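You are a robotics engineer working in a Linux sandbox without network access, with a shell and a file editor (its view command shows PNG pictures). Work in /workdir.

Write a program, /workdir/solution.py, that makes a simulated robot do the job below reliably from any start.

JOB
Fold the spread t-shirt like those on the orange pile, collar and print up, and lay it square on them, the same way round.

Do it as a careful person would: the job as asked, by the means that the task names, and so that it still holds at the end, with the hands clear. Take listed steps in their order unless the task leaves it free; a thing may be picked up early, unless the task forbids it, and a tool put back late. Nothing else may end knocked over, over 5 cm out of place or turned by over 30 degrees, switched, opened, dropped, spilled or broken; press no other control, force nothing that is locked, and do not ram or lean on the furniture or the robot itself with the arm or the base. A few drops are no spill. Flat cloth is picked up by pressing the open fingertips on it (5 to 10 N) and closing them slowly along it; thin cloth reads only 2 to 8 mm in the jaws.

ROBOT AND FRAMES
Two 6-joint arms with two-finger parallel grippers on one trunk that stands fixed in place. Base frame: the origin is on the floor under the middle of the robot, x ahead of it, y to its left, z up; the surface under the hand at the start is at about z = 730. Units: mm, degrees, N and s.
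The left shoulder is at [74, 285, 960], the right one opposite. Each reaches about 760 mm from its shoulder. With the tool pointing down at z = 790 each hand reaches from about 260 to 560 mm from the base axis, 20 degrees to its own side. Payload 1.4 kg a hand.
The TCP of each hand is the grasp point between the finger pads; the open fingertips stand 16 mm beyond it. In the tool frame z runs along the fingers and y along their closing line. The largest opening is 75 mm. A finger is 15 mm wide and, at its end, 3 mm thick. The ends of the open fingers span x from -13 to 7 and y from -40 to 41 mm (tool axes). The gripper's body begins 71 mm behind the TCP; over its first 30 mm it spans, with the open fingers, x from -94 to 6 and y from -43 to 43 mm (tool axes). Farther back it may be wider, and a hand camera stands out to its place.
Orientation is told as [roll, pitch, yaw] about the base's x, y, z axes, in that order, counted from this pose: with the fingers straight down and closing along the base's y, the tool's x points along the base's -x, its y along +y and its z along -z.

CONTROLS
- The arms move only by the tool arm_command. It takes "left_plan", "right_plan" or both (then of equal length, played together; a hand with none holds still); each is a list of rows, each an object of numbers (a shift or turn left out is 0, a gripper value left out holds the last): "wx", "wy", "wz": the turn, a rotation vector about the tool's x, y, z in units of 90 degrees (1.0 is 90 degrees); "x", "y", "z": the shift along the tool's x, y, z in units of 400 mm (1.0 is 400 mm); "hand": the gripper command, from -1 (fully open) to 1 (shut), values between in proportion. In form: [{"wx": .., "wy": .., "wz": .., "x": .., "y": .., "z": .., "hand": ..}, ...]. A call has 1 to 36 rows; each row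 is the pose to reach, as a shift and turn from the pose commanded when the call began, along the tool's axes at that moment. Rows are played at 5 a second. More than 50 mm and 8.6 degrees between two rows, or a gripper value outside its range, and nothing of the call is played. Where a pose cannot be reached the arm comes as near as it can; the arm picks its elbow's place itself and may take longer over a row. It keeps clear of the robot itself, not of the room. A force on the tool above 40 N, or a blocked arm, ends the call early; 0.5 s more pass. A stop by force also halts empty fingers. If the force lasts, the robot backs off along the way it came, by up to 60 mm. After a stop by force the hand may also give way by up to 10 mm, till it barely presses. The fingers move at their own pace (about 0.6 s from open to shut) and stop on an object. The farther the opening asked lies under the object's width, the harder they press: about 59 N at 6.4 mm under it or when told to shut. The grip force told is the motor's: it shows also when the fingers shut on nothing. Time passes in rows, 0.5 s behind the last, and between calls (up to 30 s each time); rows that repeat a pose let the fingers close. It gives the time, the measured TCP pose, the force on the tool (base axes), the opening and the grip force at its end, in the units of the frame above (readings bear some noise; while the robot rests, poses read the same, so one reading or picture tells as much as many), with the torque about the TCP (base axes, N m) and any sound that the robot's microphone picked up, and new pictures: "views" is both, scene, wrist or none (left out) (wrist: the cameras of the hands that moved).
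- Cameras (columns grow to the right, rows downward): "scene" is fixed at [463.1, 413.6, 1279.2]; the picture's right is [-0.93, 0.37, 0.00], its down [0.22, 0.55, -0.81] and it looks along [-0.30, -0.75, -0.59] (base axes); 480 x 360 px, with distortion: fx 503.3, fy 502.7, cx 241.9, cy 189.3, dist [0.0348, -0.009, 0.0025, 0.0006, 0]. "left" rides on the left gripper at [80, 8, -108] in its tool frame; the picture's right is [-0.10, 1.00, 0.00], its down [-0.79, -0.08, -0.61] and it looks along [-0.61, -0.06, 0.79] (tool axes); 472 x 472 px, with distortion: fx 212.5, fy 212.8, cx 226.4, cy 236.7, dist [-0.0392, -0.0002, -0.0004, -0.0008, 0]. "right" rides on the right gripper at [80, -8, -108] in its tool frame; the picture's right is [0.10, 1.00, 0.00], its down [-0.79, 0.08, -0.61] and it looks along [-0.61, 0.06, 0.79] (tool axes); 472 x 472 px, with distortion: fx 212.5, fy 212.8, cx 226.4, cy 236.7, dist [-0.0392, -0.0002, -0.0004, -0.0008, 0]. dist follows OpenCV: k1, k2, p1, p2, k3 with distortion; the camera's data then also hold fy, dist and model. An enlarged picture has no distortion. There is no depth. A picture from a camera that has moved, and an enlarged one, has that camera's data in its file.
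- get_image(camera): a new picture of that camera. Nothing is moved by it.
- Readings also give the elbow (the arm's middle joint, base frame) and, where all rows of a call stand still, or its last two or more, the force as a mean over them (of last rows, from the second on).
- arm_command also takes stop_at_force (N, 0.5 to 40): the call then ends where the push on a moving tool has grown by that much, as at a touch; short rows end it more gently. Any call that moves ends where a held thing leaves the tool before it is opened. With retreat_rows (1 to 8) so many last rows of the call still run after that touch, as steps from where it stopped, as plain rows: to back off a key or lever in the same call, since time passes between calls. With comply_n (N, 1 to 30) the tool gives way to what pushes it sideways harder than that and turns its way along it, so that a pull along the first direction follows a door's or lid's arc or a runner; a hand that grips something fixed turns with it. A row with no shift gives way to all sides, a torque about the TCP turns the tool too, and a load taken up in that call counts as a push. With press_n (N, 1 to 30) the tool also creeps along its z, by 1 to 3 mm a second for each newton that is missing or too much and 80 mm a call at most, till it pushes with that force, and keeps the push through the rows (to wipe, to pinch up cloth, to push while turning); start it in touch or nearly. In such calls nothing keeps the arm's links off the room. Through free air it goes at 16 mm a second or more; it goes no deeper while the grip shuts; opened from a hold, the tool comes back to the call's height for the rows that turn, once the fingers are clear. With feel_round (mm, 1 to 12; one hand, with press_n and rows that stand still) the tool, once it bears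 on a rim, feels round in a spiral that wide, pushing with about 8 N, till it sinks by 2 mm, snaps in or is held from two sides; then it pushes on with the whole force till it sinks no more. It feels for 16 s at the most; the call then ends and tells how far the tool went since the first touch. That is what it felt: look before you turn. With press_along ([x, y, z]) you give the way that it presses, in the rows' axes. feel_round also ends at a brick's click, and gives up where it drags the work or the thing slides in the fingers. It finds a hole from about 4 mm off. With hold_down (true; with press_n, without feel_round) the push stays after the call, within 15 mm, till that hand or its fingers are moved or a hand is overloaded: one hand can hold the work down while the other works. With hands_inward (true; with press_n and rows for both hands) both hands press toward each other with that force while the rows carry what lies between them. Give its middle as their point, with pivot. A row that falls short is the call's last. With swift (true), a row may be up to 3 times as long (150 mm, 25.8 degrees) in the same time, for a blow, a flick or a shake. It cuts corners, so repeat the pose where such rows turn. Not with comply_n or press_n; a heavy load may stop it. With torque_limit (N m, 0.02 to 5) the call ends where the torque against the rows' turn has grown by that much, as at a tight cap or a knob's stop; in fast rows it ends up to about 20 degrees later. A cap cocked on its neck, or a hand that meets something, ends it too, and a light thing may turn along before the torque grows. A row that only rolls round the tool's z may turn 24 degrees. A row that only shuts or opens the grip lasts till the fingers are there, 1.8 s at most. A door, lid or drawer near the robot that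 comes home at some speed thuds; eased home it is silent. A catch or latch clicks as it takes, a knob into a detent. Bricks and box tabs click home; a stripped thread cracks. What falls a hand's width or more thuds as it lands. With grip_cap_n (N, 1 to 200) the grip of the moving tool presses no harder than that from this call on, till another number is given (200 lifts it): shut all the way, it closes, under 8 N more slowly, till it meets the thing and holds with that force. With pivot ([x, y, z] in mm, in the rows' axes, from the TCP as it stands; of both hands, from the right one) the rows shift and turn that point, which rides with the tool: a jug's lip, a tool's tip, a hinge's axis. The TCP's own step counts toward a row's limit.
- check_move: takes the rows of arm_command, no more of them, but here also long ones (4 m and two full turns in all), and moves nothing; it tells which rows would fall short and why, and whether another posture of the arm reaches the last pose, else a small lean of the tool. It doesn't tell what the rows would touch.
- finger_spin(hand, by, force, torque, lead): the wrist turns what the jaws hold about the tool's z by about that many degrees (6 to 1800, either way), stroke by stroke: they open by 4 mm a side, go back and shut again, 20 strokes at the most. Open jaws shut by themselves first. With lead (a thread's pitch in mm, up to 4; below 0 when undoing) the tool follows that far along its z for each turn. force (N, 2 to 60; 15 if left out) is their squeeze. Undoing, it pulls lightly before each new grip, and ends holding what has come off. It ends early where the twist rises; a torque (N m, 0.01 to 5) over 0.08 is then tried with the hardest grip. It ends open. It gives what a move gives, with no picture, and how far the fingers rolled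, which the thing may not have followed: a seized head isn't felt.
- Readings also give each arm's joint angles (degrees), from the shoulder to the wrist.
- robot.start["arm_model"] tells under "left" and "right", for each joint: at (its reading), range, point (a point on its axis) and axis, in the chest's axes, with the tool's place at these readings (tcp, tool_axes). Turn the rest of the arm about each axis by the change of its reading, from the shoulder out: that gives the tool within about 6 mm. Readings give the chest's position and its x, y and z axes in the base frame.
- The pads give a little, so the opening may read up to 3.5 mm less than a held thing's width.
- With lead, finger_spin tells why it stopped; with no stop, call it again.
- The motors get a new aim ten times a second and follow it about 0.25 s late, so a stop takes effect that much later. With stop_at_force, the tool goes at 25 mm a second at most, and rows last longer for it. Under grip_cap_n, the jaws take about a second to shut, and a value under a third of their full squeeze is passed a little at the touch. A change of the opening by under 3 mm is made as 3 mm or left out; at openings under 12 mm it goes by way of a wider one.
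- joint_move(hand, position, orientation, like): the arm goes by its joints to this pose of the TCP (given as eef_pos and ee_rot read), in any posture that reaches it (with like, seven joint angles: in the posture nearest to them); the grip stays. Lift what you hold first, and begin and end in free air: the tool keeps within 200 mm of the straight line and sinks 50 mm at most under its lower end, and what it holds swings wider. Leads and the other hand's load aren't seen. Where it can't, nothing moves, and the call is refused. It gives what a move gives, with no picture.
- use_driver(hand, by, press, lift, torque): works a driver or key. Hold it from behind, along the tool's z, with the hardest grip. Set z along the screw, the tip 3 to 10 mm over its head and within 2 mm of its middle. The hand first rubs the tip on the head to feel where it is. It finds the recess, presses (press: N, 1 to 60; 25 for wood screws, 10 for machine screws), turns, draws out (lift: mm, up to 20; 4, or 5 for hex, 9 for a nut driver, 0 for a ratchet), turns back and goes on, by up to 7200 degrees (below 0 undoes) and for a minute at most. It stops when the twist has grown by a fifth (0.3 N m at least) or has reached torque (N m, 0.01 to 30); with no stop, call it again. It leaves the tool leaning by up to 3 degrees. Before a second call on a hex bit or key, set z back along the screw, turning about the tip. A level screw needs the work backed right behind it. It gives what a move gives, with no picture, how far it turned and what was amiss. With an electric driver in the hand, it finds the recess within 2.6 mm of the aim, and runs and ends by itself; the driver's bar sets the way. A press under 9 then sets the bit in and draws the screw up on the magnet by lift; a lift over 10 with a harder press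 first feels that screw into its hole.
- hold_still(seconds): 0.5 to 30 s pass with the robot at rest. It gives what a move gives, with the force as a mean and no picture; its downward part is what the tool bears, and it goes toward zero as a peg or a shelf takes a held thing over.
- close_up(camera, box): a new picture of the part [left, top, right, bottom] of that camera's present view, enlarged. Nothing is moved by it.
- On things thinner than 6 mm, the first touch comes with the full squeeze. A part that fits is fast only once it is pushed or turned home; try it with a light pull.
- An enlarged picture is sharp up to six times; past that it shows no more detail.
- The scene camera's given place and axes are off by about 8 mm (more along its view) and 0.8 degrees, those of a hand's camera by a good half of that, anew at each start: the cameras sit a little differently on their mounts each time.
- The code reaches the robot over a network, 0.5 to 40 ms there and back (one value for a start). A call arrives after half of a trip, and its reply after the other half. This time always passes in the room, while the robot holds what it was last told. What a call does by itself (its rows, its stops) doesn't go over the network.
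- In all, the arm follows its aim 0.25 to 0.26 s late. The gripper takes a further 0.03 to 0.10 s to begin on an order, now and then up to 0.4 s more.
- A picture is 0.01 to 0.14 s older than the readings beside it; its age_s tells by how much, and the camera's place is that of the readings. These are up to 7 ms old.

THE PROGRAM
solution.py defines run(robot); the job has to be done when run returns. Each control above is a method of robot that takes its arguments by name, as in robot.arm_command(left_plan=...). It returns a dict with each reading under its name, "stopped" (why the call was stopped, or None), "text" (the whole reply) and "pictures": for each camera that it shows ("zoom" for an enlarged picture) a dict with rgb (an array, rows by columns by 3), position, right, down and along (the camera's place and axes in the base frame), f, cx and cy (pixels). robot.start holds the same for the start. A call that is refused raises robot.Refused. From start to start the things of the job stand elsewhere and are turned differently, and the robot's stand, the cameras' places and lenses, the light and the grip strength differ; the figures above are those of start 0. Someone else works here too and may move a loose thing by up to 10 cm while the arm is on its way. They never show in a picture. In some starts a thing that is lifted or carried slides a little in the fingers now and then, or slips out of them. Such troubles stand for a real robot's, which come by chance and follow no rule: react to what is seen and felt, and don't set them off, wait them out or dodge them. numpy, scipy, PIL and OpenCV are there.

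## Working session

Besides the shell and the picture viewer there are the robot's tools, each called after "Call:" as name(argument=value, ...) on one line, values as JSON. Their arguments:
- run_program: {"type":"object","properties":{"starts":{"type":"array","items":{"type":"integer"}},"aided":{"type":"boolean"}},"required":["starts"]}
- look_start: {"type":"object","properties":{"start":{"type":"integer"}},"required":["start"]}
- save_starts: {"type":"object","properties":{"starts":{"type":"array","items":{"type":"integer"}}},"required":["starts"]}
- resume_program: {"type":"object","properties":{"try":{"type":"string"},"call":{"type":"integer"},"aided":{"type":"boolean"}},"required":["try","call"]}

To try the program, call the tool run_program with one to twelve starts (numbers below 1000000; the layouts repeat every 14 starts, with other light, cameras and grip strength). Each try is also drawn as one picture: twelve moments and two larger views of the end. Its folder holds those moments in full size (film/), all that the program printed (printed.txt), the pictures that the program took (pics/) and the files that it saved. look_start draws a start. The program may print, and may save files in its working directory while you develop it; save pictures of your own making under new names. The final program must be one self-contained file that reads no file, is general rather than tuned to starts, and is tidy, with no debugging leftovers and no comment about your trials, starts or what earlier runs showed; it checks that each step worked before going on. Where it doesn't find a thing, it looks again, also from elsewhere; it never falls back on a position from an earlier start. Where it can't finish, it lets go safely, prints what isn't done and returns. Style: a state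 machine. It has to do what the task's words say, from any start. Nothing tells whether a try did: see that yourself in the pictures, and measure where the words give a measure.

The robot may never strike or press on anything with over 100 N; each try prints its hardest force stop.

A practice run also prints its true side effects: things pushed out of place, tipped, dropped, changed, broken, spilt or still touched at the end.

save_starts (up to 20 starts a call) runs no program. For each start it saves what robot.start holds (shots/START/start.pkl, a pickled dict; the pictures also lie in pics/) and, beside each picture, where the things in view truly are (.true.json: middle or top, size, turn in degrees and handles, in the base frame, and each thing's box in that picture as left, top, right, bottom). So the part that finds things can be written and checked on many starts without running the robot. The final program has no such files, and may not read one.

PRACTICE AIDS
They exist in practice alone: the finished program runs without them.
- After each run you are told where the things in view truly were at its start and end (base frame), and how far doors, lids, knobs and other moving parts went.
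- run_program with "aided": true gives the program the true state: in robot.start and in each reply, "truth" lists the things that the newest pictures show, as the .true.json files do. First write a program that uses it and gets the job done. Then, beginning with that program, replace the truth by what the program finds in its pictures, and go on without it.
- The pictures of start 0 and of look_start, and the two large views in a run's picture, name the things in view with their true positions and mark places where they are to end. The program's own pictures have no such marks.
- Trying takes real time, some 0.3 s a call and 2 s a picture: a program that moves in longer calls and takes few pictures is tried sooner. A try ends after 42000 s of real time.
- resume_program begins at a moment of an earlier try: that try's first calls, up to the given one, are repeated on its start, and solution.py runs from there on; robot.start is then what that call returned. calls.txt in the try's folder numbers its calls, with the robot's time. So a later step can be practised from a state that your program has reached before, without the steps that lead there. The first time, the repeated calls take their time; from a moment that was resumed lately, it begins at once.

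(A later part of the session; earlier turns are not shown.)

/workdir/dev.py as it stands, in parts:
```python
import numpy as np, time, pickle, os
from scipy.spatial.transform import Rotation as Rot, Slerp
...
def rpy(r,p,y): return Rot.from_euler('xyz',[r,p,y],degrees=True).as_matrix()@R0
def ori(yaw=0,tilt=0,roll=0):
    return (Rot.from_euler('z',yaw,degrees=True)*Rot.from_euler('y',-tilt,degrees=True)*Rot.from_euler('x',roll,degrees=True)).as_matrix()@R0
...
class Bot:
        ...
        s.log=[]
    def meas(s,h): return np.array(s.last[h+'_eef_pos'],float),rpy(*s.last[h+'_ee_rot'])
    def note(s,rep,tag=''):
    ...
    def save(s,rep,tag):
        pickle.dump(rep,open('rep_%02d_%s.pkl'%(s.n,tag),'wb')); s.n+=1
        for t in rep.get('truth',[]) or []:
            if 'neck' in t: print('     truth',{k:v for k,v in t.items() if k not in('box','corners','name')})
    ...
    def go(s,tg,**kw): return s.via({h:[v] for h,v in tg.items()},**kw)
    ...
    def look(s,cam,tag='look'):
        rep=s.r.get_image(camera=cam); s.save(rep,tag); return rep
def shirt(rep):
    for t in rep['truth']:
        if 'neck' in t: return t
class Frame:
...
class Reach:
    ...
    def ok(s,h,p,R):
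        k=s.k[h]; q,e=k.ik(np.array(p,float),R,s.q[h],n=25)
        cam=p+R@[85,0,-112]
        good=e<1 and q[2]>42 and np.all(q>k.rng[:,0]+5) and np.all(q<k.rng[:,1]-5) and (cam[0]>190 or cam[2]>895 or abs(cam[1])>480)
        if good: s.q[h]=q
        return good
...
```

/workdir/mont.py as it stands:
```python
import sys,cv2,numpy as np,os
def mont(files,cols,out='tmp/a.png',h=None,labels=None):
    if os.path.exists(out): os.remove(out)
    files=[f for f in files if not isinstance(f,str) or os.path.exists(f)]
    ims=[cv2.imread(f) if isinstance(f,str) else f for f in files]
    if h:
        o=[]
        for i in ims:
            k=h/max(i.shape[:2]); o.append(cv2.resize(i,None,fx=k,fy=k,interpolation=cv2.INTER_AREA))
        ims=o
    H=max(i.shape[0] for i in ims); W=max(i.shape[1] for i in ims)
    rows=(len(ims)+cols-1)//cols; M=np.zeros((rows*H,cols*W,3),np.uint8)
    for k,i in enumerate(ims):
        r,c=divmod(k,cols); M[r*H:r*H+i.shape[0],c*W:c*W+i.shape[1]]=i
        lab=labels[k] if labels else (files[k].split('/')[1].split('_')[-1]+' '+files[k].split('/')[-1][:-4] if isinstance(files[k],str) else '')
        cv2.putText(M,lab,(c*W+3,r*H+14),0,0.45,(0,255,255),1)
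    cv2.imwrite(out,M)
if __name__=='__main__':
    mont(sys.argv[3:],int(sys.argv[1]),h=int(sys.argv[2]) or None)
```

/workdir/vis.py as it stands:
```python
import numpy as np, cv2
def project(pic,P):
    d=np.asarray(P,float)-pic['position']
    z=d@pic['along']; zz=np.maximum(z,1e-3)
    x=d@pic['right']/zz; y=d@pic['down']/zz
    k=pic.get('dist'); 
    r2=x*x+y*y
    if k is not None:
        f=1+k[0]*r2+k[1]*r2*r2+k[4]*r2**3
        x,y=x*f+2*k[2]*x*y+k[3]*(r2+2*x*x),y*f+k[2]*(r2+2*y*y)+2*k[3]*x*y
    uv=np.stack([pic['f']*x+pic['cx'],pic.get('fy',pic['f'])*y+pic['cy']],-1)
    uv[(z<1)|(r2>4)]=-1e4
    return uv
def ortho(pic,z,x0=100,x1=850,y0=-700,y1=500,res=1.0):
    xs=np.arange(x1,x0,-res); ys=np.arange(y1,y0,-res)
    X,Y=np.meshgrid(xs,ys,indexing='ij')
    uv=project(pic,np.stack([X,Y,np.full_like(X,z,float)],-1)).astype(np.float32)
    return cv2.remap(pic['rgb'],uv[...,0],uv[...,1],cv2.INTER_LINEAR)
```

View /workdir/tmp/a.png

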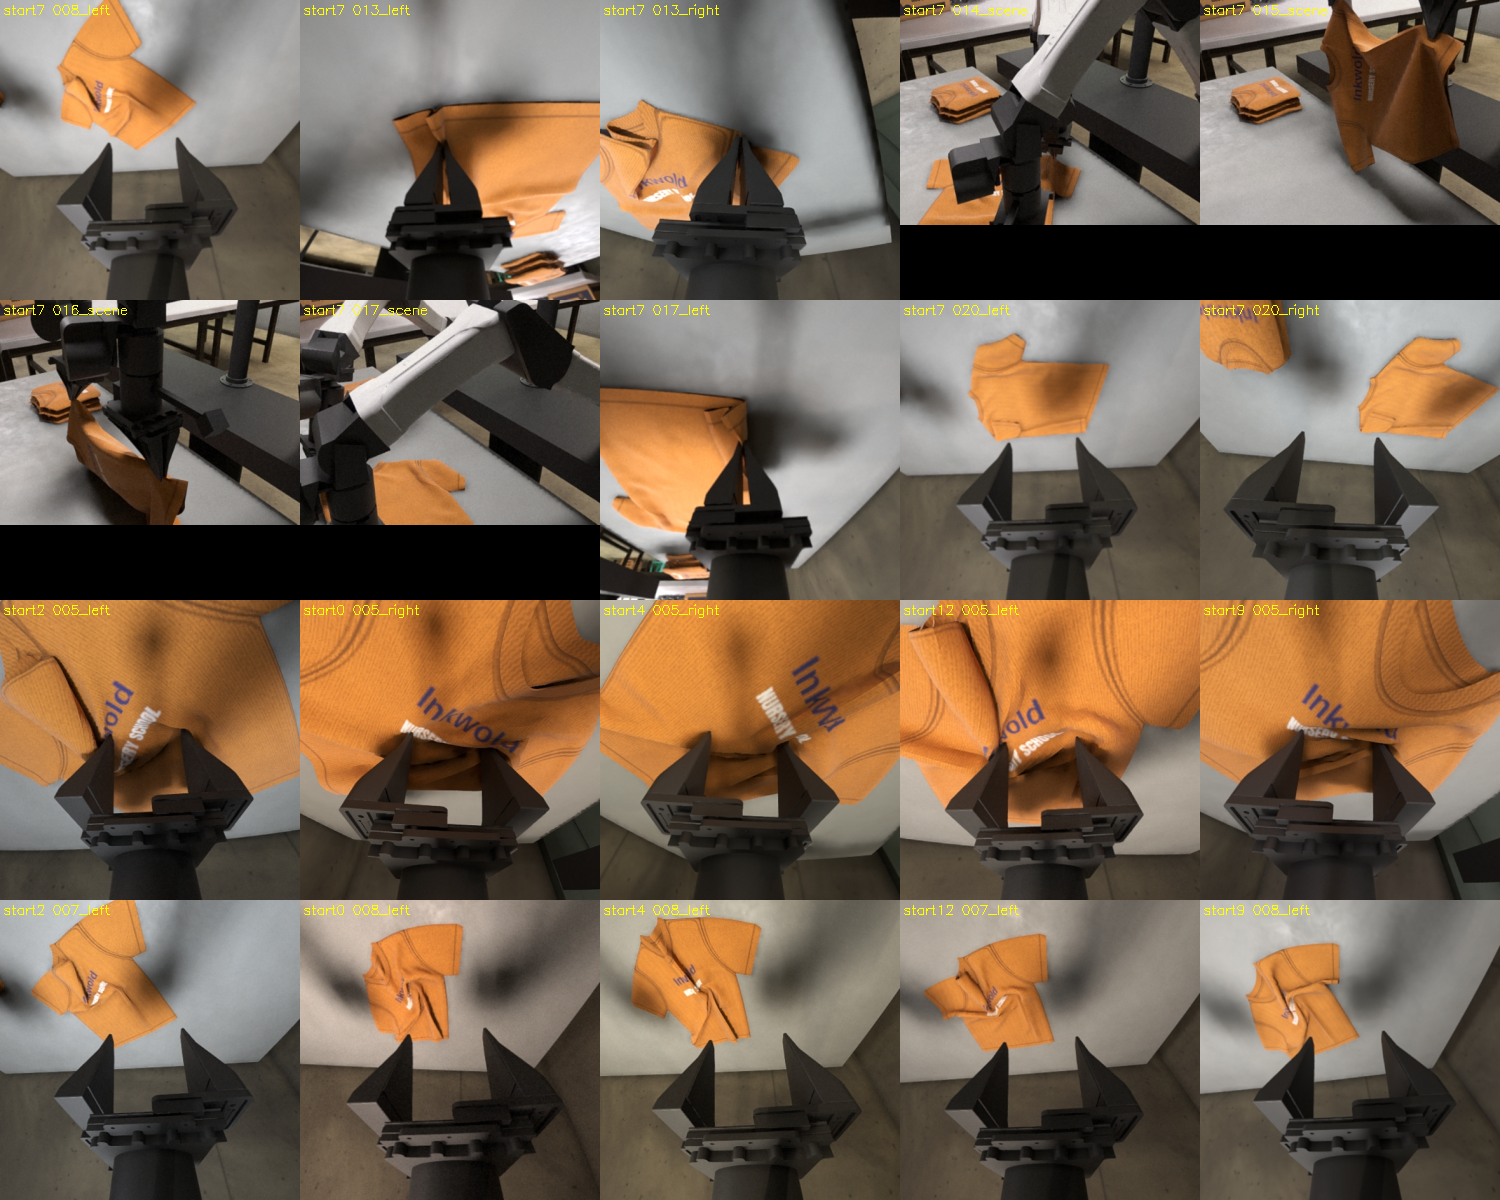

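```bash
cd /workdir
cat runs/005_start7/calls.txt | sed -n 10,14p; ls runs/005_start7/*.pkl | tail -3; python3 -c "
import pickle,numpy as np,cv2,glob
from vis import *
from mont import mont
r=pickle.load(open(sorted(glob.glob('runs/005_start7/rep_*look.pkl'))[-1],'rb'))
ims=[ortho(r['pictures'][c],733,x0=230,x1=630,y0=-160,y1=360,res=0.8)[:,:,::-1] for c in ['left','right']]
r=pickle.load(open(glob.glob('runs/005_start7/rep_*hang.pkl')[0],'rb'))
ims+=[r['pictures'][c]['rgb'][:,:,::-1] for c in ['left','right']]
mont(ims,2)
r=pickle.load(open(glob.glob('runs/005_start7/rep_*shut.pkl')[0],'rb')); print(r['text'][-420:])
"
```

```text
10 42.3 s arm_command
11 43.5 s arm_command
12 47.8 s arm_command
13 50.4 s arm_command
14 52.8 s arm_command
runs/005_start7/rep_07_laid.pkl
runs/005_start7/rep_08_open.pkl
runs/005_start7/rep_09_look.pkl
ight_wrist_torque: [-0.04, -0.05, -0.02]
right_opening: 3.2
right_grip_force: 14.2
right_joint angles: [56.5, 47.5, 0.0, 92.1, 39.2, 91.2, 12.5]
right_elbow: [178.1, -121.1, 1138.1]
left joints allow a turn about the tool's z of: [0.0, -240.0]
right joints allow a turn about the tool's z of: [20.0, -90.0]
chest position: [-0.3, -0.0, 960.2]
chest axes: [[1.0, 0.0, 0.0003], [0.0, 1.0, 0.0001], [-0.0003, -0.0001, 1.0]]
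```

View /workdir/tmp/a.png

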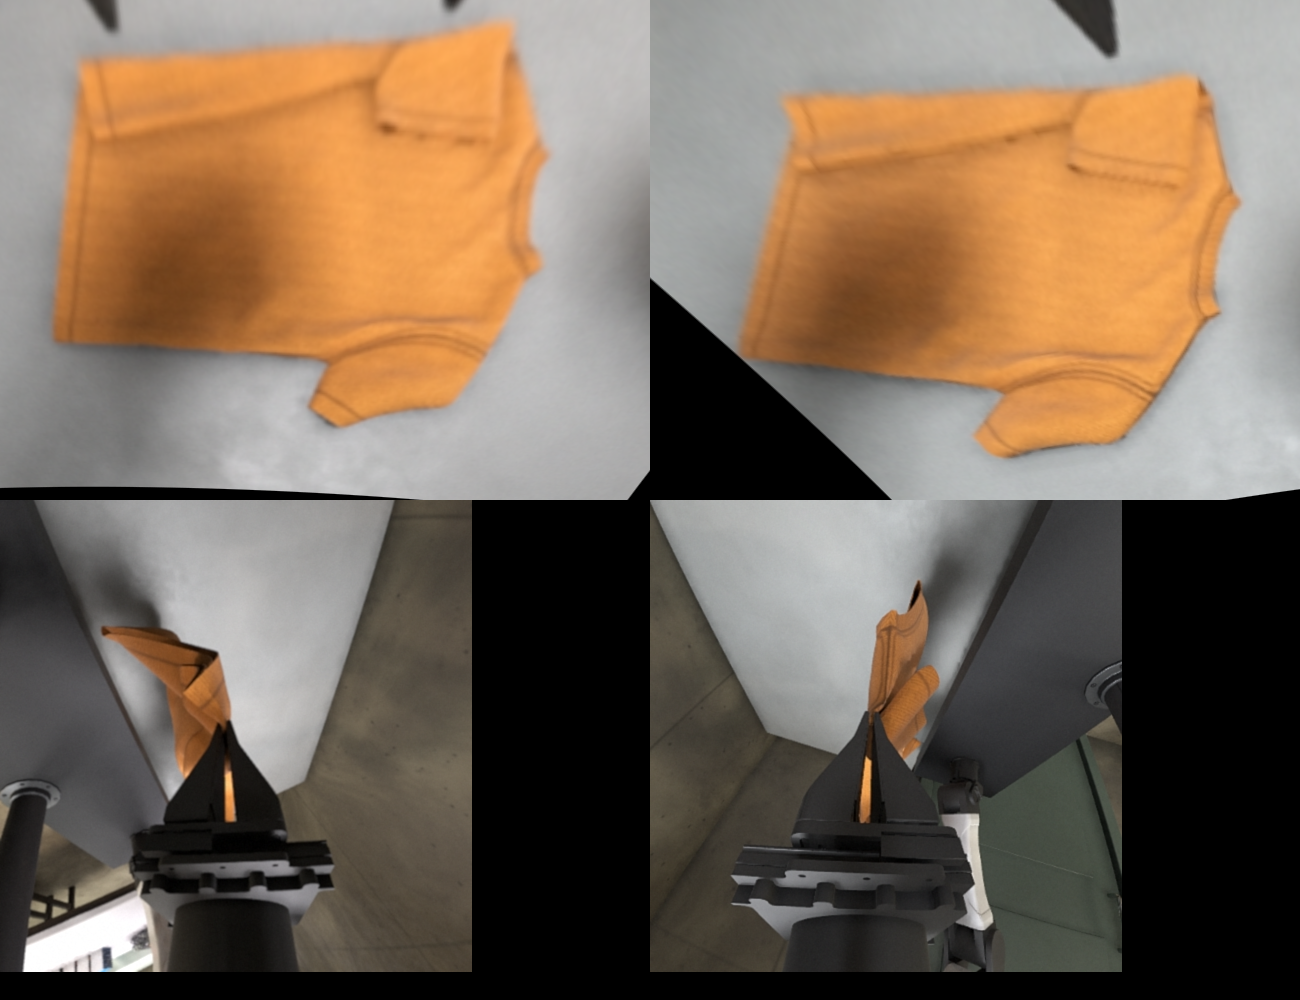

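```bash
cd /workdir; python3 - <<'EOF'
import re
s=open('dev.py').read()
s=s.replace("import numpy as np, time, pickle, os","import numpy as np, time, pickle, os, builtins\ndef print(*a):\n    with open('log.txt','a') as f: builtins.print(*a,file=f)")
open('dev.py','w').write(s)
EOF
cat > solution.py <<'EOF'
import sys; sys.path.insert(0,'/workdir')
from dev import *
def run(robot):
    b=Bot(robot); K=Reach(robot.start); b.save(robot.start,'start')
    t=shirt(robot.start); P=Frame(t); rng=np.random.default_rng(int(robot.start['pictures']['scene']['position'][0]))
    for h,sg in (('left',1),('right',-1)):
        o='right' if h=='left' else 'left'
        b.go({o:([300,-sg*420,1020],ori(-sg*20,15))},tag='park')
        k=0; yaws=sorted(rng.uniform(-90,90,16))
        for yaw in yaws:
            for tries in range(200):
                z=rng.choice([800,850,930,1000]); tilt=rng.uniform(-15,35); roll=rng.uniform(-12,12)
                R=ori(yaw,tilt,roll); c=P(rng.uniform(80,380),rng.uniform(-120,120),733)
                d=R@np.array([-0.35,0,0.93]); cam=c+d*((z+100-733)/d[2])
                p=cam-R@[80,0,-108]
                if p[2]>790 and p[0]>270 and p[1]*sg>-120 and (p[1]>-170 or p[2]>880) and K.ok(h,p,R): break
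            else: continue
            b.go({h:(p,R)},tag='cal_'+h,views='wrist',step=45,turn=8,hold=1)
        b.go({h:([330,sg*250,1000],ori(0,15))},tag='back')
EOF
```

```text
(no output)
```

Call:
run_program(starts=[14,15,16,17,18,21,22,26], aided=true)

```text
start 14: the program ran to its end; ended at 67 s after 36 calls; force stops 0; side effects: none; picture: runs/006_start14/film.png
truly, at the start (base frame, mm): orange t-shirt middle [420.0, -46.0, 732.0], its own corners (two of the hem, then the upper outer ends) [[610.0, -215.0, 732.0], [639.0, 84.0, 733.0], [342.0, 193.0, 733.0], [297.0, -265.0, 733.0]], the middle of its top edge [241.0, -28.0, 732.0], 100% lying open; folded orange t-shirt middle [312.0, -521.0, 781.0], turned -90.0 degrees; folded orange t-shirt middle [318.0, -523.0, 760.0], turned -89.0 degrees; folded orange t-shirt middle [312.0, -518.0, 740.0], turned -91.0 degrees
truly, at the end (base frame, mm): orange t-shirt middle [420.0, -46.0, 732.0], its own corners (two of the hem, then the upper outer ends) [[610.0, -215.0, 732.0], [639.0, 84.0, 733.0], [342.0, 193.0, 733.0], [297.0, -265.0, 733.0]], the middle of its top edge [241.0, -28.0, 732.0], 100% lying open; folded orange t-shirt middle [312.0, -521.0, 781.0], turned -90.0 degrees; folded orange t-shirt middle [318.0, -523.0, 760.0], turned -89.0 degrees; folded orange t-shirt middle [312.0, -518.0, 740.0], turned -91.0 degrees

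start 15: the program ran to its end; ended at 68 s after 36 calls; force stops 0; side effects: none; picture: runs/006_start15/film.png
truly, at the start (base frame, mm): orange t-shirt middle [494.0, 42.0, 732.0], its own corners (two of the hem, then the upper outer ends) [[702.0, -105.0, 732.0], [697.0, 196.0, 732.0], [389.0, 270.0, 733.0], [397.0, -190.0, 733.0]], the middle of its top edge [314.0, 39.0, 732.0], 100% lying open; folded orange t-shirt middle [412.0, -371.0, 781.0], turned -90.0 degrees; folded orange t-shirt middle [418.0, -373.0, 760.0], turned -89.0 degrees; folded orange t-shirt middle [412.0, -368.0, 740.0], turned -91.0 degrees
truly, at the end (base frame, mm): orange t-shirt middle [494.0, 42.0, 732.0], its own corners (two of the hem, then the upper outer ends) [[702.0, -105.0, 732.0], [697.0, 196.0, 732.0], [389.0, 270.0, 733.0], [397.0, -190.0, 733.0]], the middle of its top edge [314.0, 39.0, 732.0], 100% lying open; folded orange t-shirt middle [412.0, -371.0, 781.0], turned -90.0 degrees; folded orange t-shirt middle [418.0, -373.0, 760.0], turned -89.0 degrees; folded orange t-shirt middle [412.0, -368.0, 740.0], turned -91.0 degrees

start 16: the program ran to its end; ended at 64 s after 35 calls; force stops 0; side effects: none; picture: runs/006_start16/film.png
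truly, at the start (base frame, mm): orange t-shirt middle [397.0, 90.0, 732.0], its own corners (two of the hem, then the upper outer ends) [[622.0, -29.0, 732.0], [578.0, 269.0, 732.0], [264.0, 303.0, 733.0], [331.0, -152.0, 733.0]], the middle of its top edge [219.0, 64.0, 732.0], 100% lying open; folded orange t-shirt middle [312.0, -321.0, 781.0], turned -90.0 degrees; folded orange t-shirt middle [318.0, -323.0, 760.0], turned -89.0 degrees; folded orange t-shirt middle [312.0, -318.0, 740.0], turned -91.0 degrees
truly, at the end (base frame, mm): orange t-shirt middle [397.0, 90.0, 732.0], its own corners (two of the hem, then the upper outer ends) [[622.0, -29.0, 732.0], [578.0, 269.0, 732.0], [264.0, 303.0, 733.0], [331.0, -152.0, 733.0]], the middle of its top edge [219.0, 64.0, 732.0], 100% lying open; folded orange t-shirt middle [312.0, -321.0, 781.0], turned -90.0 degrees; folded orange t-shirt middle [312.0, -318.0, 740.0], turned -91.0 degrees

start 17: the program ran to its end; ended at 64 s after 35 calls; force stops 0; side effects: none; picture: runs/006_start17/film.png
truly, at the start (base frame, mm): orange t-shirt middle [526.0, 87.0, 732.0], its own corners (two of the hem, then the upper outer ends) [[709.0, -90.0, 732.0], [750.0, 209.0, 732.0], [458.0, 329.0, 733.0], [395.0, -127.0, 733.0]], the middle of its top edge [348.0, 112.0, 732.0], 100% lying open; folded orange t-shirt middle [412.0, -321.0, 781.0], turned -90.0 degrees; folded orange t-shirt middle [418.0, -323.0, 760.0], turned -89.0 degrees; folded orange t-shirt middle [412.0, -318.0, 740.0], turned -91.0 degrees
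truly, at the end (base frame, mm): orange t-shirt middle [526.0, 87.0, 732.0], its own corners (two of the hem, then the upper outer ends) [[709.0, -90.0, 732.0], [750.0, 209.0, 732.0], [458.0, 329.0, 733.0], [395.0, -127.0, 733.0]], the middle of its top edge [348.0, 112.0, 732.0], 100% lying open; folded orange t-shirt middle [412.0, -321.0, 781.0], turned -90.0 degrees; folded orange t-shirt middle [418.0, -323.0, 760.0], turned -89.0 degrees; folded orange t-shirt middle [412.0, -318.0, 740.0], turned -91.0 degrees

start 18: the program ran to its end; ended at 66 s after 36 calls; force stops 0; side effects: none; picture: runs/006_start18/film.png
truly, at the start (base frame, mm): orange t-shirt middle [416.0, -57.0, 732.0], its own corners (two of the hem, then the upper outer ends) [[636.0, -185.0, 732.0], [604.0, 115.0, 733.0], [291.0, 162.0, 733.0], [340.0, -296.0, 733.0]], the middle of its top edge [237.0, -76.0, 732.0], 100% lying open; folded orange t-shirt middle [312.0, -471.0, 781.0], turned -90.0 degrees; folded orange t-shirt middle [318.0, -473.0, 760.0], turned -89.0 degrees; folded orange t-shirt middle [312.0, -468.0, 740.0], turned -91.0 degrees
truly, at the end (base frame, mm): orange t-shirt middle [416.0, -57.0, 732.0], its own corners (two of the hem, then the upper outer ends) [[636.0, -185.0, 732.0], [604.0, 115.0, 733.0], [291.0, 162.0, 733.0], [340.0, -296.0, 733.0]], the middle of its top edge [237.0, -76.0, 732.0], 100% lying open; folded orange t-shirt middle [312.0, -471.0, 781.0], turned -90.0 degrees; folded orange t-shirt middle [318.0, -473.0, 760.0], turned -89.0 degrees; folded orange t-shirt middle [312.0, -468.0, 740.0], turned -91.0 degrees

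start 21: the program ran to its end; ended at 63 s after 36 calls; force stops 0; side effects: none; picture: runs/006_start21/film.png
truly, at the start (base frame, mm): orange t-shirt middle [429.0, 78.0, 732.0], its own corners (two of the hem, then the upper outer ends) [[627.0, -81.0, 732.0], [641.0, 219.0, 732.0], [338.0, 312.0, 733.0], [318.0, -148.0, 733.0]], the middle of its top edge [249.0, 86.0, 732.0], 100% lying open; folded orange t-shirt middle [312.0, -371.0, 781.0], turned -90.0 degrees; folded orange t-shirt middle [318.0, -373.0, 760.0], turned -89.0 degrees; folded orange t-shirt middle [312.0, -368.0, 740.0], turned -91.0 degrees
truly, at the end (base frame, mm): orange t-shirt middle [429.0, 78.0, 732.0], its own corners (two of the hem, then the upper outer ends) [[627.0, -81.0, 732.0], [641.0, 219.0, 732.0], [338.0, 312.0, 733.0], [318.0, -148.0, 733.0]], the middle of its top edge [249.0, 86.0, 732.0], 100% lying open; folded orange t-shirt middle [312.0, -371.0, 781.0], turned -90.0 degrees; folded orange t-shirt middle [318.0, -373.0, 760.0], turned -89.0 degrees; folded orange t-shirt middle [312.0, -368.0, 740.0], turned -91.0 degrees

start 22: the program ran to its end; ended at 61 s after 36 calls; force stops 0; side effects: none; picture: runs/006_start22/film.png
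truly, at the start (base frame, mm): orange t-shirt middle [467.0, -4.0, 732.0], its own corners (two of the hem, then the upper outer ends) [[635.0, -195.0, 732.0], [700.0, 99.0, 732.0], [418.0, 242.0, 733.0], [319.0, -207.0, 733.0]], the middle of its top edge [291.0, 35.0, 732.0], 100% lying open; folded orange t-shirt middle [362.0, -421.0, 781.0], turned -90.0 degrees; folded orange t-shirt middle [368.0, -423.0, 760.0], turned -89.0 degrees; folded orange t-shirt middle [362.0, -418.0, 740.0], turned -91.0 degrees
truly, at the end (base frame, mm): orange t-shirt middle [467.0, -4.0, 732.0], its own corners (two of the hem, then the upper outer ends) [[635.0, -195.0, 732.0], [700.0, 99.0, 732.0], [418.0, 242.0, 733.0], [319.0, -207.0, 733.0]], the middle of its top edge [291.0, 35.0, 732.0], 100% lying open; folded orange t-shirt middle [362.0, -421.0, 781.0], turned -90.0 degrees; folded orange t-shirt middle [368.0, -423.0, 760.0], turned -89.0 degrees; folded orange t-shirt middle [362.0, -418.0, 740.0], turned -91.0 degrees

start 26: the program ran to its end; ended at 62 s after 36 calls; force stops 0; side effects: none; picture: runs/006_start26/film.png
truly, at the start (base frame, mm): orange t-shirt middle [428.0, 1.0, 732.0], its own corners (two of the hem, then the upper outer ends) [[590.0, -195.0, 732.0], [664.0, 97.0, 732.0], [387.0, 249.0, 733.0], [274.0, -197.0, 733.0]], the middle of its top edge [254.0, 45.0, 732.0], 100% lying open; folded orange t-shirt middle [312.0, -421.0, 781.0], turned -90.0 degrees; folded orange t-shirt middle [318.0, -423.0, 760.0], turned -89.0 degrees; folded orange t-shirt middle [312.0, -418.0, 740.0], turned -91.0 degrees
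truly, at the end (base frame, mm): orange t-shirt middle [428.0, 1.0, 732.0], its own corners (two of the hem, then the upper outer ends) [[590.0, -195.0, 732.0], [664.0, 97.0, 732.0], [387.0, 249.0, 733.0], [274.0, -197.0, 733.0]], the middle of its top edge [254.0, 45.0, 732.0], 100% lying open; folded orange t-shirt middle [312.0, -421.0, 781.0], turned -90.0 degrees; folded orange t-shirt middle [318.0, -423.0, 760.0], turned -89.0 degrees; folded orange t-shirt middle [312.0, -418.0, 740.0], turned -91.0 degrees
```

```bash
cd /workdir; python3 - <<'EOF'
import pickle,numpy as np,cv2,json
from vis import *
from mont import mont
from dev import Frame
acc=[]
for i in range(14):
    t=json.load(open(f'shots/{i}/pics/000_left.true.json'))['things'][0]; P=Frame(t)
    L=lambda p:((np.array(p[:2])-P.o)@P.eu,(np.array(p[:2])-P.o)@P.ev)
    acc.append([L(c) for c in t['own_corners']+[t['neck'],t['centre']]])
print(np.round(np.mean(acc,0),1).tolist(), np.std(acc,0).max())
ims=[]
for i in [11,1]:
    s=pickle.load(open(f'shots/{i}/start.pkl','rb')); p=s['pictures']['scene']
    t=json.load(open(f'shots/{i}/pics/000_left.true.json'))['things'][0]; P=Frame(t)
    U,V=np.meshgrid(np.arange(-20,260,.5),np.arange(-260,260,.5),indexing='ij')
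    W=P.o+U[...,None]*P.eu+V[...,None]*P.ev
    uv=project(p,np.dstack([W,np.full_like(U,733)])).astype(np.float32)
    im=cv2.remap(p['rgb'],uv[...,0],uv[...,1],cv2.INTER_CUBIC)[:,:,::-1].copy()
    for u in range(0,260,50): cv2.line(im,(0,2*(u+20)),(1040,2*(u+20)),(255,0,0),1)
    for v in range(-250,260,50): cv2.line(im,(2*(v+260),0),(2*(v+260),560),(255,0,0),1)
    ims.append(im)
mont(ims,1)
EOF
```

```text
[[411.9, -150.6], [412.1, 150.6], [105.8, 230.1], [105.7, -230.1], [26.8, 0.2], [206.7, -0.0]] 0.3951891399192771
```

View /workdir/tmp/a.png

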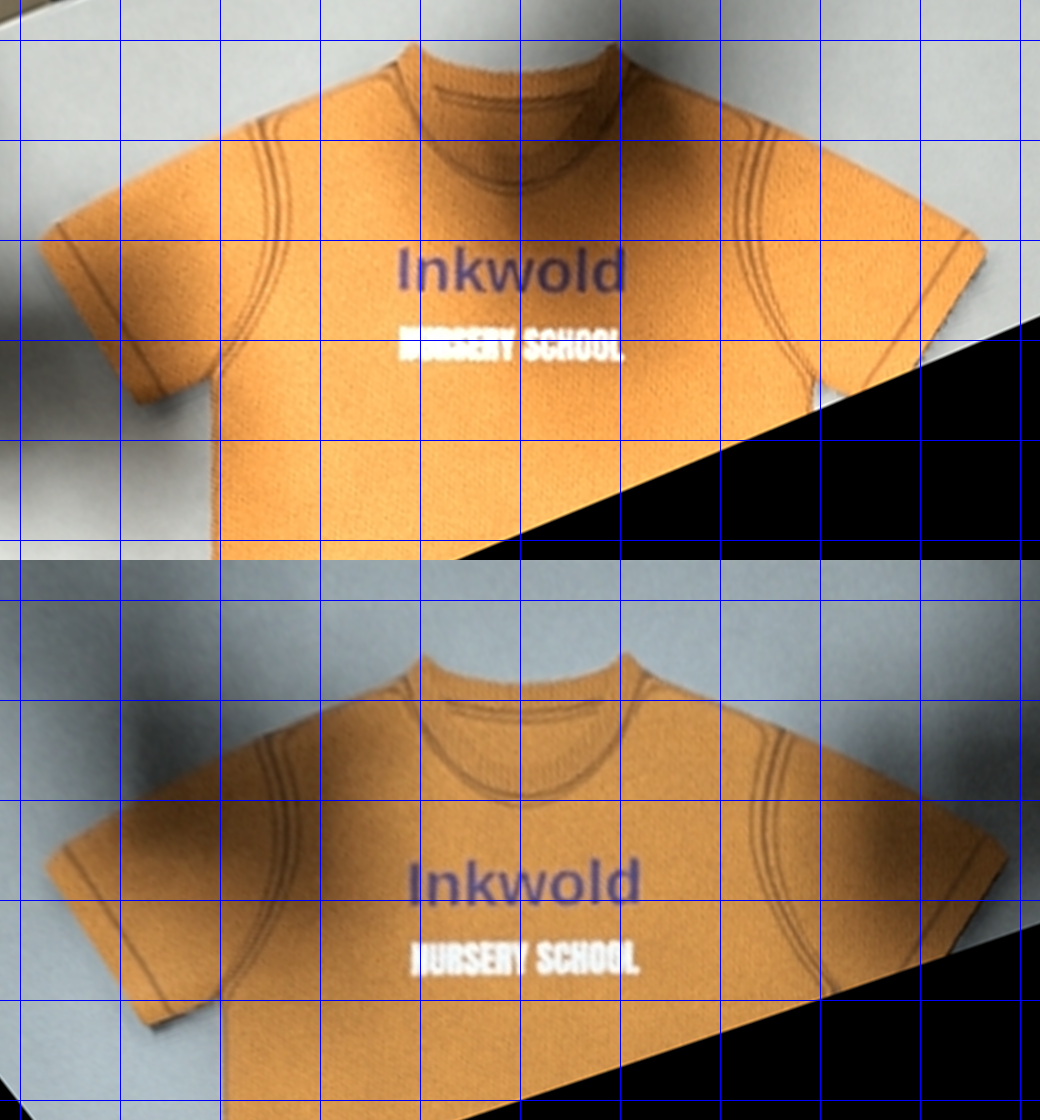

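```bash
cd /workdir
python3 - <<'EOF'
import pickle,numpy as np,cv2,glob
from mont import mont
ims=[]
for h in ['right','left']:
    tot=np.zeros((472,472))
    n=0
    for d in sorted(glob.glob('runs/006_*')):
        A=np.array([pickle.load(open(f,'rb'))['pictures'][h]['rgb'] for f in glob.glob(d+f'/rep_*cal_{h}.pkl')]).astype(float)
        g=A.sum(-1)/3
        m=(np.percentile(g,85,axis=0)<95)
        tot+=m; n+=1
    im=cv2.cvtColor((tot/n*255).astype(np.uint8),cv2.COLOR_GRAY2BGR)
    for k in range(0,472,50): cv2.line(im,(k,0),(k,472),(0,0,160),1); cv2.line(im,(0,k),(472,k),(0,0,160),1)
    ims.append(im)
mont(ims,2)
for i in range(14):
    s=pickle.load(open(f'shots/{i}/start.pkl','rb'))
    print([ (s['pictures'][c]['f'],s['pictures'][c]['cx'],s['pictures'][c]['cy'],s['pictures'][c]['rgb'].shape[0]) for c in ['left','right']])
EOF
```

```text
[(212.5, 226.4, 236.7, 472), (212.5, 226.4, 236.7, 472)]
[(212.5, 226.4, 236.7, 472), (212.5, 226.4, 236.7, 472)]
[(212.5, 226.4, 236.7, 472), (212.5, 226.4, 236.7, 472)]
[(212.5, 226.4, 236.7, 472), (212.5, 226.4, 236.7, 472)]
[(212.5, 226.4, 236.7, 472), (212.5, 226.4, 236.7, 472)]
[(212.5, 226.4, 236.7, 472), (212.5, 226.4, 236.7, 472)]
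[(212.5, 226.4, 236.7, 472), (212.5, 226.4, 236.7, 472)]
[(212.5, 226.4, 236.7, 472), (212.5, 226.4, 236.7, 472)]
[(212.5, 226.4, 236.7, 472), (212.5, 226.4, 236.7, 472)]
[(212.5, 226.4, 236.7, 472), (212.5, 226.4, 236.7, 472)]
[(212.5, 226.4, 236.7, 472), (212.5, 226.4, 236.7, 472)]
[(212.5, 226.4, 236.7, 472), (212.5, 226.4, 236.7, 472)]
[(212.5, 226.4, 236.7, 472), (212.5, 226.4, 236.7, 472)]
[(212.5, 226.4, 236.7, 472), (212.5, 226.4, 236.7, 472)]
```

View /workdir/tmp/a.png

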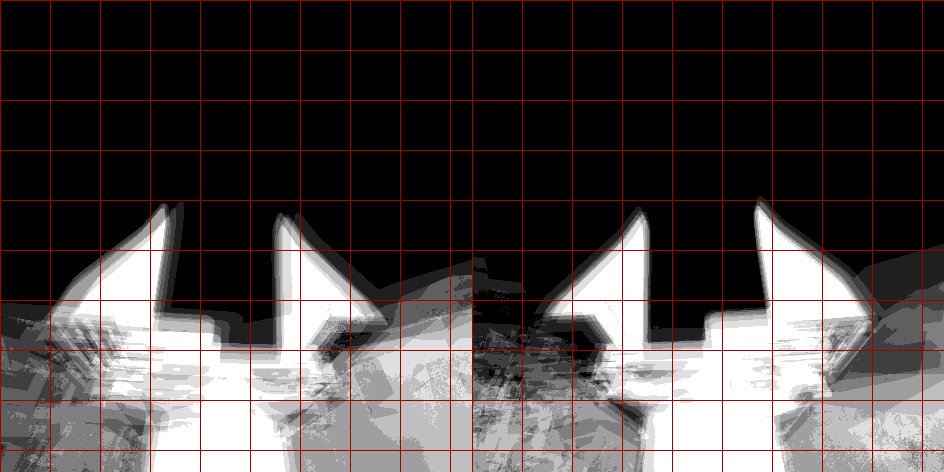

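```bash
cd /workdir; cat > per.py <<'EOF'
import numpy as np, cv2
from scipy.optimize import least_squares
from scipy.spatial.transform import Rotation as Rot
from scipy.spatial import cKDTree
HALF=[(15,0),(12,30),(1,50),(10,60),(40,128),(95,228),(103,236),(182,186),(168,150),(412,150.6)]
OUT=np.array(HALF+[(u,-v) for u,v in HALF[:0:-1]],float)
def gripmask():
    m=np.zeros((472,472),np.uint8); m[298:]=1
    cv2.fillPoly(m,[np.array([(155,190),(192,190),(188,300),(30,310),(70,265)]),np.array([(268,190),(305,190),(385,265),(420,310),(268,300)])],1)
    return m>0
GM=gripmask()
def orange(rgb):
    f=cv2.GaussianBlur(rgb.astype(np.float32),(0,0),0.8); r,g,b=f[...,0],f[...,1],f[...,2]
    s=(r-b)/(r+g+b+12)
    return (s>0.24)&(r>1.15*g)
def rays(pic,px):
    K=np.array([[pic['f'],0,pic['cx']],[0,pic.get('fy',pic['f']),pic['cy']],[0,0,1]])
    n=cv2.undistortPoints(np.asarray(px,np.float64).reshape(-1,1,2),K,np.asarray(pic.get('dist',np.zeros(5)),float)).reshape(-1,2)
    return np.c_[n,np.ones(len(n))]
def axes(pic): return np.array([pic['right'],pic['down'],pic['along']]).T
def edges(pic,hand=True,minarea=400):
    m=orange(pic['rgb']).astype(np.uint8); bad=GM if hand else np.zeros(m.shape,bool)
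    m[bad]=0
    m=cv2.morphologyEx(m,cv2.MORPH_OPEN,np.ones((3,3),np.uint8))
    big=cv2.resize(m,None,fx=2,fy=2,interpolation=cv2.INTER_NEAREST)
    cs,_=cv2.findContours(big,cv2.RETR_EXTERNAL,cv2.CHAIN_APPROX_NONE)
    near=cv2.dilate(np.pad(bad,1,constant_values=True).astype(np.uint8),np.ones((7,7),np.uint8))[1:-1,1:-1]>0
    out=[]
    for c in cs:
        if cv2.contourArea(c)<4*minarea: continue
        c=c[:,0]; ok=~near[c[:,1]//2,c[:,0]//2]
        out.append((c[ok]-0.5)/2)
    return out
def hit(o,d,z): return (o+d*((z-o[2])/np.minimum(d[:,2],-1e-3))[:,None])[:,:2]
def polydist(P,poly):
    a=poly; b=np.roll(poly,-1,0); e=b-a
    t=np.clip(((P[:,None]-a)*e).sum(-1)/(e*e).sum(-1),0,1)
    d=P[:,None]-(a+t[...,None]*e); dd=(d*d).sum(-1); k=dd.argmin(1); i=np.arange(len(P))
    sg=np.sign(e[k,0]*d[i,k,1]-e[k,1]*d[i,k,0])
    return np.sqrt(dd[i,k])*sg
EOF
cat > cal.py <<'EOF'
import pickle,glob,sys
from per import *
from dev import Frame,shirt
res={}
for d in sorted(glob.glob('runs/006_*')):
    st=pickle.load(open(d+'/rep_00_start.pkl','rb')); P=Frame(shirt(st))
    for h in ['left','right']:
        L=[]
        for f in [d+'/rep_00_start.pkl']+sorted(glob.glob(d+f'/rep_*cal_{h}.pkl')):
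            r=pickle.load(open(f,'rb')); pic=r['pictures'][h]; A=axes(pic); o=pic['position']
            pts=[]
            for c in edges(pic):
                if len(c)<20: continue
                W=hit(o,rays(pic,c)@A.T,733); uv=np.c_[(W-P.o)@P.eu,(W-P.o)@P.ev]
                if np.median(np.abs(polydist(uv,OUT)))<50: pts.append(c[::4])
            if not pts: continue
            c=np.vstack(pts); n=rays(pic,c)
            def fun(x,sc=1):
                D=n@(Rot.from_rotvec(x[:3],degrees=True).as_matrix()@A).T; oo=o+x[3:6]
                W=hit(oo,D,733); uv=np.c_[(W-P.o)@P.eu,(W-P.o)@P.ev]
                rng=np.sqrt(((W-oo[:2])**2).sum(1)+(oo[2]-733)**2)
                return np.r_[polydist(uv,OUT)*212/rng,x[:3]/5,x[3:6]/10]
            x=np.zeros(6)
            for fs in (10,3,1): s=least_squares(fun,x,loss='cauchy',f_scale=fs); x=s.x
            e=fun(x)[:-6]; sd=np.sqrt(np.diag(np.linalg.inv(s.jac.T@s.jac)))*2
            L.append(dict(x=x,sd=sd,rms=np.median(np.abs(e)),inl=np.mean(np.abs(e)<1.5),n=n[np.abs(e)<2],q=r[h+'_joint angles'],o=o,A=A,p=np.array(r[h+'_eef_pos']),rot=r[h+'_ee_rot']))
        res[d[9:],h]=(L,P,{k:v for k,v in st.items() if k!='pictures'})
pickle.dump(res,open('tmp/cal.pkl','wb'))
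EOF
time python3 cal.py; python3 - <<'EOF'
import pickle,numpy as np
from dev import rpy,Frame
np.set_printoptions(precision=1,suppress=True,linewidth=200)
res=pickle.load(open('tmp/cal.pkl','rb'))
for k in [('start16','left'),('start16','right')]:
    print(k)
    for l in res[k][0]:
        R=rpy(*l['rot'])
        print(l['p'].round(),np.round(l['rot']),'rot',l['x'][:3],'tool',R.T@l['x'][:3],'pos',l['x'][3:],'sd %.1f %.1f'%(l['sd'][:3].max(),l['sd'][3:].max()),'%.2f %.2f'%(l['rms'],l['inl']))
for k,(L,P,st) in res.items():
    G=[l for l in L if l['sd'][:3].max()<1 and l['inl']>0.8]
    X=np.array([np.r_[l['x'],rpy(*l['rot']).T@l['x'][:3]] for l in G]); print(k,len(G),X.mean(0),X.std(0))
EOF
```

```text
('start16', 'left')
[297. 259. 992.] [-1. -0. -0.] rot [ 2.8 -3.7  1.9] tool [-2.9 -3.7 -1.9] pos [-24.3 -18.6   0.8] sd 0.4 3.0 0.55 0.87
[305.  55. 864.] [ -6. -12. -82.] rot [ 1.6 -3.2  2.3] tool [-3.8  1.  -1.7] pos [-26.1 -11.4   4.8] sd 0.8 4.6 0.42 0.95
[386. 119. 928.] [  2. -11. -78.] rot [ 0.7 -1.2  1.7] tool [-1.6  0.5 -1.4] pos [-12.8  -5.8  12.8] sd 0.8 6.3 0.35 0.94
[418. 234. 994.] [  5.  -8. -62.] rot [ 2.2 -1.8  2.8] tool [-3.   1.3 -2.3] pos [-19.4 -17.4  20.2] sd 0.5 3.8 0.64 0.76
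[335. 165. 838.] [-11. -24. -42.] rot [ 1.  -1.9  2.6] tool [-2.9 -1.  -1.4] pos [-19.9  -9.7   4.6] sd 0.1 0.7 0.81 0.64
[445. 316. 950.] [ -7. -17. -40.] rot [ 2.2 -1.4  2.6] tool [-3.2  0.1 -1.8] pos [-19.3  -8.1  20.6] sd 0.4 2.9 0.50 0.87
[288. 133. 834.] [ -5. -23. -26.] rot [-0.2 -2.5  2.4] tool [-1.8 -2.5 -1.6] pos [-17.3 -10.7  -1.2] sd 0.2 0.9 1.21 0.54
[374.  65. 839.] [10.  4. -5.] rot [ 0.  -3.4  1.4] tool [-0.2 -3.  -2. ] pos [-15.9  -5.7  -7.9] sd 0.7 4.7 0.33 0.86
[277. 100. 867.] [ -4. -13.  12.] rot [ 0.7 -4.1  1.6] tool [-0.3 -4.2 -1.3] pos [-15.5  -9.  -10.2] sd 0.2 1.4 0.77 0.79
[323. -16. 841.] [ -4. -24.  20.] rot [ 0.3 -4.   1.9] tool [ 0.2 -4.  -1.9] pos [-9.1 -8.7 -8.5] sd 0.5 3.7 0.69 0.78
[377. 177. 790.] [ 2.  0. 21.] rot [-25.8  26.7  11.9] tool [ 14.4  34.7 -10.3] pos [112.   84.3   8.6] sd 0.6 2.6 2.47 0.33
[371. -39. 945.] [ -3. -10.  22.] rot [ 0.9 -5.6  1.4] tool [ 1.  -5.6 -1.3] pos [-25.2 -12.7 -14.2] sd 0.6 3.8 0.57 0.86
[382. 203. 847.] [-8. -3. 28.] rot [ 1.7 -3.9  2.1] tool [ 0.2 -4.5 -1.6] pos [-16.5  -6.5  -7.8] sd 0.3 1.6 0.70 0.65
[513. 117. 876.] [  2. -16.  37.] rot [ 3.  -1.   3.5] tool [-2.6 -2.5 -3. ] pos [ 10.6 -19.3   0.3] sd 0.8 5.4 0.41 0.92
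[311. -10. 882.] [  1. -25.  42.] rot [-0.5 -4.7 -0. ] tool [ 3.2 -3.1 -1.5] pos [-18.6  -3.2  -6. ] sd 0.2 1.4 0.60 0.90
[433. 151. 921.] [ 5. -2. 70.] rot [ 0.4 -6.5  0.3] tool [ 5.9 -2.5 -0.7] pos [-35.5   2.9   6.4] sd 0.8 5.9 0.58 0.59
[442. 116. 824.] [-8.  7. 89.] rot [ 0.9 -0.5  1.4] tool [ 0.6 -1.1 -1.1] pos [1.6 6.8 2.9] sd 0.8 5.3 0.28 0.98
('start16', 'right')
[270. -25. 943.] [1. 0. 1.] rot [ 0.6 -0.9  2.2] tool [-0.6 -0.9 -2.2] pos [-26.8   2.2  -7.7] sd 1.5 7.7 0.75 0.72
[470. -36. 839.] [ -4.   7. -86.] rot [  9.3 -14.6   6.9] tool [-14.3   7.6  -9.2] pos [-105.6  -48.7    1.4] sd 6.5 39.8 0.31 0.85
[341.  70. 835.] [ -3.  -2. -50.] rot [2.4 1.2 2.3] tool [-0.7  2.5 -2.4] pos [-13.  -14.9  -0.2] sd 0.3 1.5 0.39 0.82
[388.  52. 849.] [ -2.  -2. -45.] rot [4.3 2.  2.1] tool [-1.7  4.4 -2.1] pos [ -6.1 -24.8   4.3] sd 0.5 2.8 0.47 0.89
[345.  52. 872.] [ -3. -20. -40.] rot [1.5 0.9 3.7] tool [-1.8  1.5 -3.4] pos [-21.4 -20.9  -7.7] sd 0.6 3.9 0.39 0.96
[429.  46. 870.] [  4. -16. -40.] rot [0.9 1.  1.9] tool [-0.6  1.4 -1.7] pos [-13.5 -11.9  -0.8] sd 0.4 2.8 0.97 0.56
[310. 104. 827.] [ -0. -19. -20.] rot [0.7 1.9 3.7] tool [-1.2  2.  -3.5] pos [-11.6 -17.1  -5.5] sd 0.2 1.2 0.96 0.64
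[273.  36. 943.] [  7. -15. -15.] rot [0.1 0.4 3.3] tool [-0.9  0.9 -3.1] pos [-18.2  -8.8  -9.8] sd 0.3 2.2 0.55 0.97
[392. 100. 835.] [ 11. -23. -14.] rot [-1.7  1.1  3.6] tool [ 0.4  1.5 -3.8] pos [-14.4  -5.3  -3.4] sd 0.5 3.5 0.69 0.60
[304.  16. 930.] [  3. -10.  -3.] rot [0.8 0.5 3.1] tool [-1.3  0.7 -2.9] pos [-17.9  -6.4  -7.7] sd 0.3 2.2 0.55 0.91
[278.  40. 825.] [ -4. -15.  36.] rot [0.4 2.6 3.1] tool [-2.5  1.7 -2.7] pos [-3.7 -8.2 -4.2] sd 0.4 1.5 2.00 0.46
[356. 107. 902.] [ -5. -29.  50.] rot [-1.5 -0.4  2.9] tool [-0.3  0.6 -3.2] pos [-18.7   0.5  -6.3] sd 0.4 2.7 0.60 0.72
[280.  17. 941.] [  3. -14.  68.] rot [-0.1  0.8  2.8] tool [-1.3  0.5 -2.5] pos [-16.4   0.3  -4.9] sd 0.4 2.2 0.56 0.74
[383. -13. 894.] [ -7. -29.  69.] rot [-0.4  0.9  3.3] tool [-2.2  0.4 -2.6] pos [-9.7 -4.2  2. ] sd 0.2 1.4 0.28 0.99
[309.  31. 851.] [  1. -29.  80.] rot [-1.3  1.   4. ] tool [-2.6  1.5 -3.1] pos [-3.4 -1.8  4.9] sd 0.4 3.2 1.03 0.56
('start14', 'left') 8 [ -4.8  -1.5   2.7 -23.9   3.9   2.9   2.9  -1.   -3.2] [ 0.6  1.9  0.6  6.8 14.5  8.7  2.1  3.7  0.5]
('start14', 'right') 8 [ -1.3  -2.4   2.4 -23.8  -1.7  -1.6   0.8  -1.2  -2.9] [1.1 0.6 1.1 7.7 3.7 9.4 2.1 1.1 0.5]
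('start15', 'left') 6 [ -0.4  -3.9   3.1 -30.4 -10.1   2.7  -2.7  -2.6  -2.4] [0.5 1.3 0.6 8.7 3.  5.9 2.4 1.4 0.3]
('start15', 'right') 5 [  0.3  -2.5  -2.4 -25.3   0.5  -3.6   1.5  -2.6   2. ] [0.7 0.8 0.4 5.5 3.1 5.8 0.4 0.5 0.4]
('start16', 'left') 9 [  1.3  -2.7   1.8 -14.5  -8.7   1.6  -1.1  -1.9  -1.7] [ 1.1  1.7  0.9 11.9  7.6 10.   2.2  2.1  0.5]
('start16', 'right') 6 [  1.4   1.    3.  -14.4 -13.3  -3.2  -1.4   1.7  -2.8] [1.6 0.5 0.6 5.3 7.6 5.4 0.5 1.4 0.4]
('start17', 'left') 4 [ -0.6  -4.5   0.  -26.3   0.4  -5.   -1.7  -2.    0.3] [1.2 1.1 0.4 5.3 3.8 6.4 3.3 2.2 0.9]
('start17', 'right') 4 [ -2.    2.    2.1 -11.5  -6.1   8.5  -1.3   2.1  -2.1] [ 1.1  0.9  0.8  3.9  2.  11.   1.8  0.4  1.3]
('start18', 'left') 0 nan nan
('start18', 'right') 8 [ -4.4  -0.4   0.8 -16.8  -2.5  -8.3   2.9  -2.3  -1.2] [ 0.8  2.2  0.7 15.9  5.2 10.3  1.8  2.9  0.6]
('start21', 'left') 1 [  0.9  -3.3  -1.9 -29.   -1.3  -4.3  -0.9  -3.3   1.9] [0. 0. 0. 0. 0. 0. 0. 0. 0.]
('start21', 'right') 3 [  1.8  -7.   -0.2 -38.7   6.9  -5.1   1.7  -6.7  -1.5] [0.6 0.6 0.2 3.7 4.5 6.2 1.8 0.6 0.3]
('start22', 'left') 2 [ -3.3  -3.    2.  -30.8  -2.1 -10.7   1.6  -3.5  -2.9] [0.4 0.3 0.2 2.6 1.6 1.9 0.5 0.6 0.7]
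('start22', 'right') 7 [ -0.8  -2.3  -0.7 -18.1   8.2  -3.9   0.5  -2.2   0.5] [1.  0.6 0.5 3.9 5.3 1.8 1.3 0.8 0.7]
('start26', 'left') 6 [  1.2  -3.1  -1.4 -23.7   8.1  -3.8   1.4  -2.2   1.7] [ 0.4  1.9  0.2 17.1  2.8  7.7  2.2  1.4  0.8]
('start26', 'right') 12 [  0.4  -2.1  -2.5 -20.6   4.7  -6.6  -1.7  -1.2   2.5] [1.1 2.2 1.  7.7 6.9 8.  2.2 1.3 1. ]
real	0m31.737s
user	0m31.514s
sys	0m0.487s
<stdin>:12: RuntimeWarning: Mean of empty slice.
numpy/_core/_methods.py:144: RuntimeWarning: invalid value encountered in scalar divide
  ret = ret.dtype.type(ret / rcount)
numpy/_core/_methods.py:222: RuntimeWarning: Degrees of freedom <= 0 for slice
  ret = _var(a, axis=axis, dtype=dtype, out=out, ddof=ddof,
numpy/_core/_methods.py:180: RuntimeWarning: invalid value encountered in divide
  arrmean = um.true_divide(arrmean, div, out=arrmean,
numpy/_core/_methods.py:214: RuntimeWarning: invalid value encountered in scalar divide
  ret = ret.dtype.type(ret / rcount)
```

```bash
cd /workdir; python3 - <<'EOF'
import pickle,numpy as np,glob
from per import *
from vis import project
from mont import mont
from dev import Frame
res=pickle.load(open('tmp/cal.pkl','rb'))
ims=[]
for d,h,k in [('start16','left',4),('start16','right',0),('start26','right',0)]:
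    L,P,st=res[d,h]; l=L[k]
    for f in sorted(glob.glob(f'runs/006_{d}/rep_*.pkl')):
        r=pickle.load(open(f,'rb'))
        if h in r['pictures'] and np.allclose(r['pictures'][h]['position'],l['o']): break
    pic=dict(r['pictures'][h]); A=Rot.from_rotvec(l['x'][:3],degrees=True).as_matrix()@l['A']
    pic.update(position=l['o']+l['x'][3:],right=A[:,0],down=A[:,1],along=A[:,2])
    U,V=np.meshgrid(np.arange(-20,440,.8),np.arange(-260,260,.8),indexing='ij')
    W=P.o+U[...,None]*P.eu+V[...,None]*P.ev
    uv=project(pic,np.dstack([W,np.full_like(U,733)])).astype(np.float32)
    im=cv2.remap(pic['rgb'],uv[...,0],uv[...,1],cv2.INTER_CUBIC)[:,:,::-1].copy()
    cv2.polylines(im,[np.round((OUT[:,::-1]+[260,20])/.8).astype(np.int32)],True,(255,0,0),1)
    ims.append(im)
mont(ims,3)
EOF
```

```text
(no output)
```

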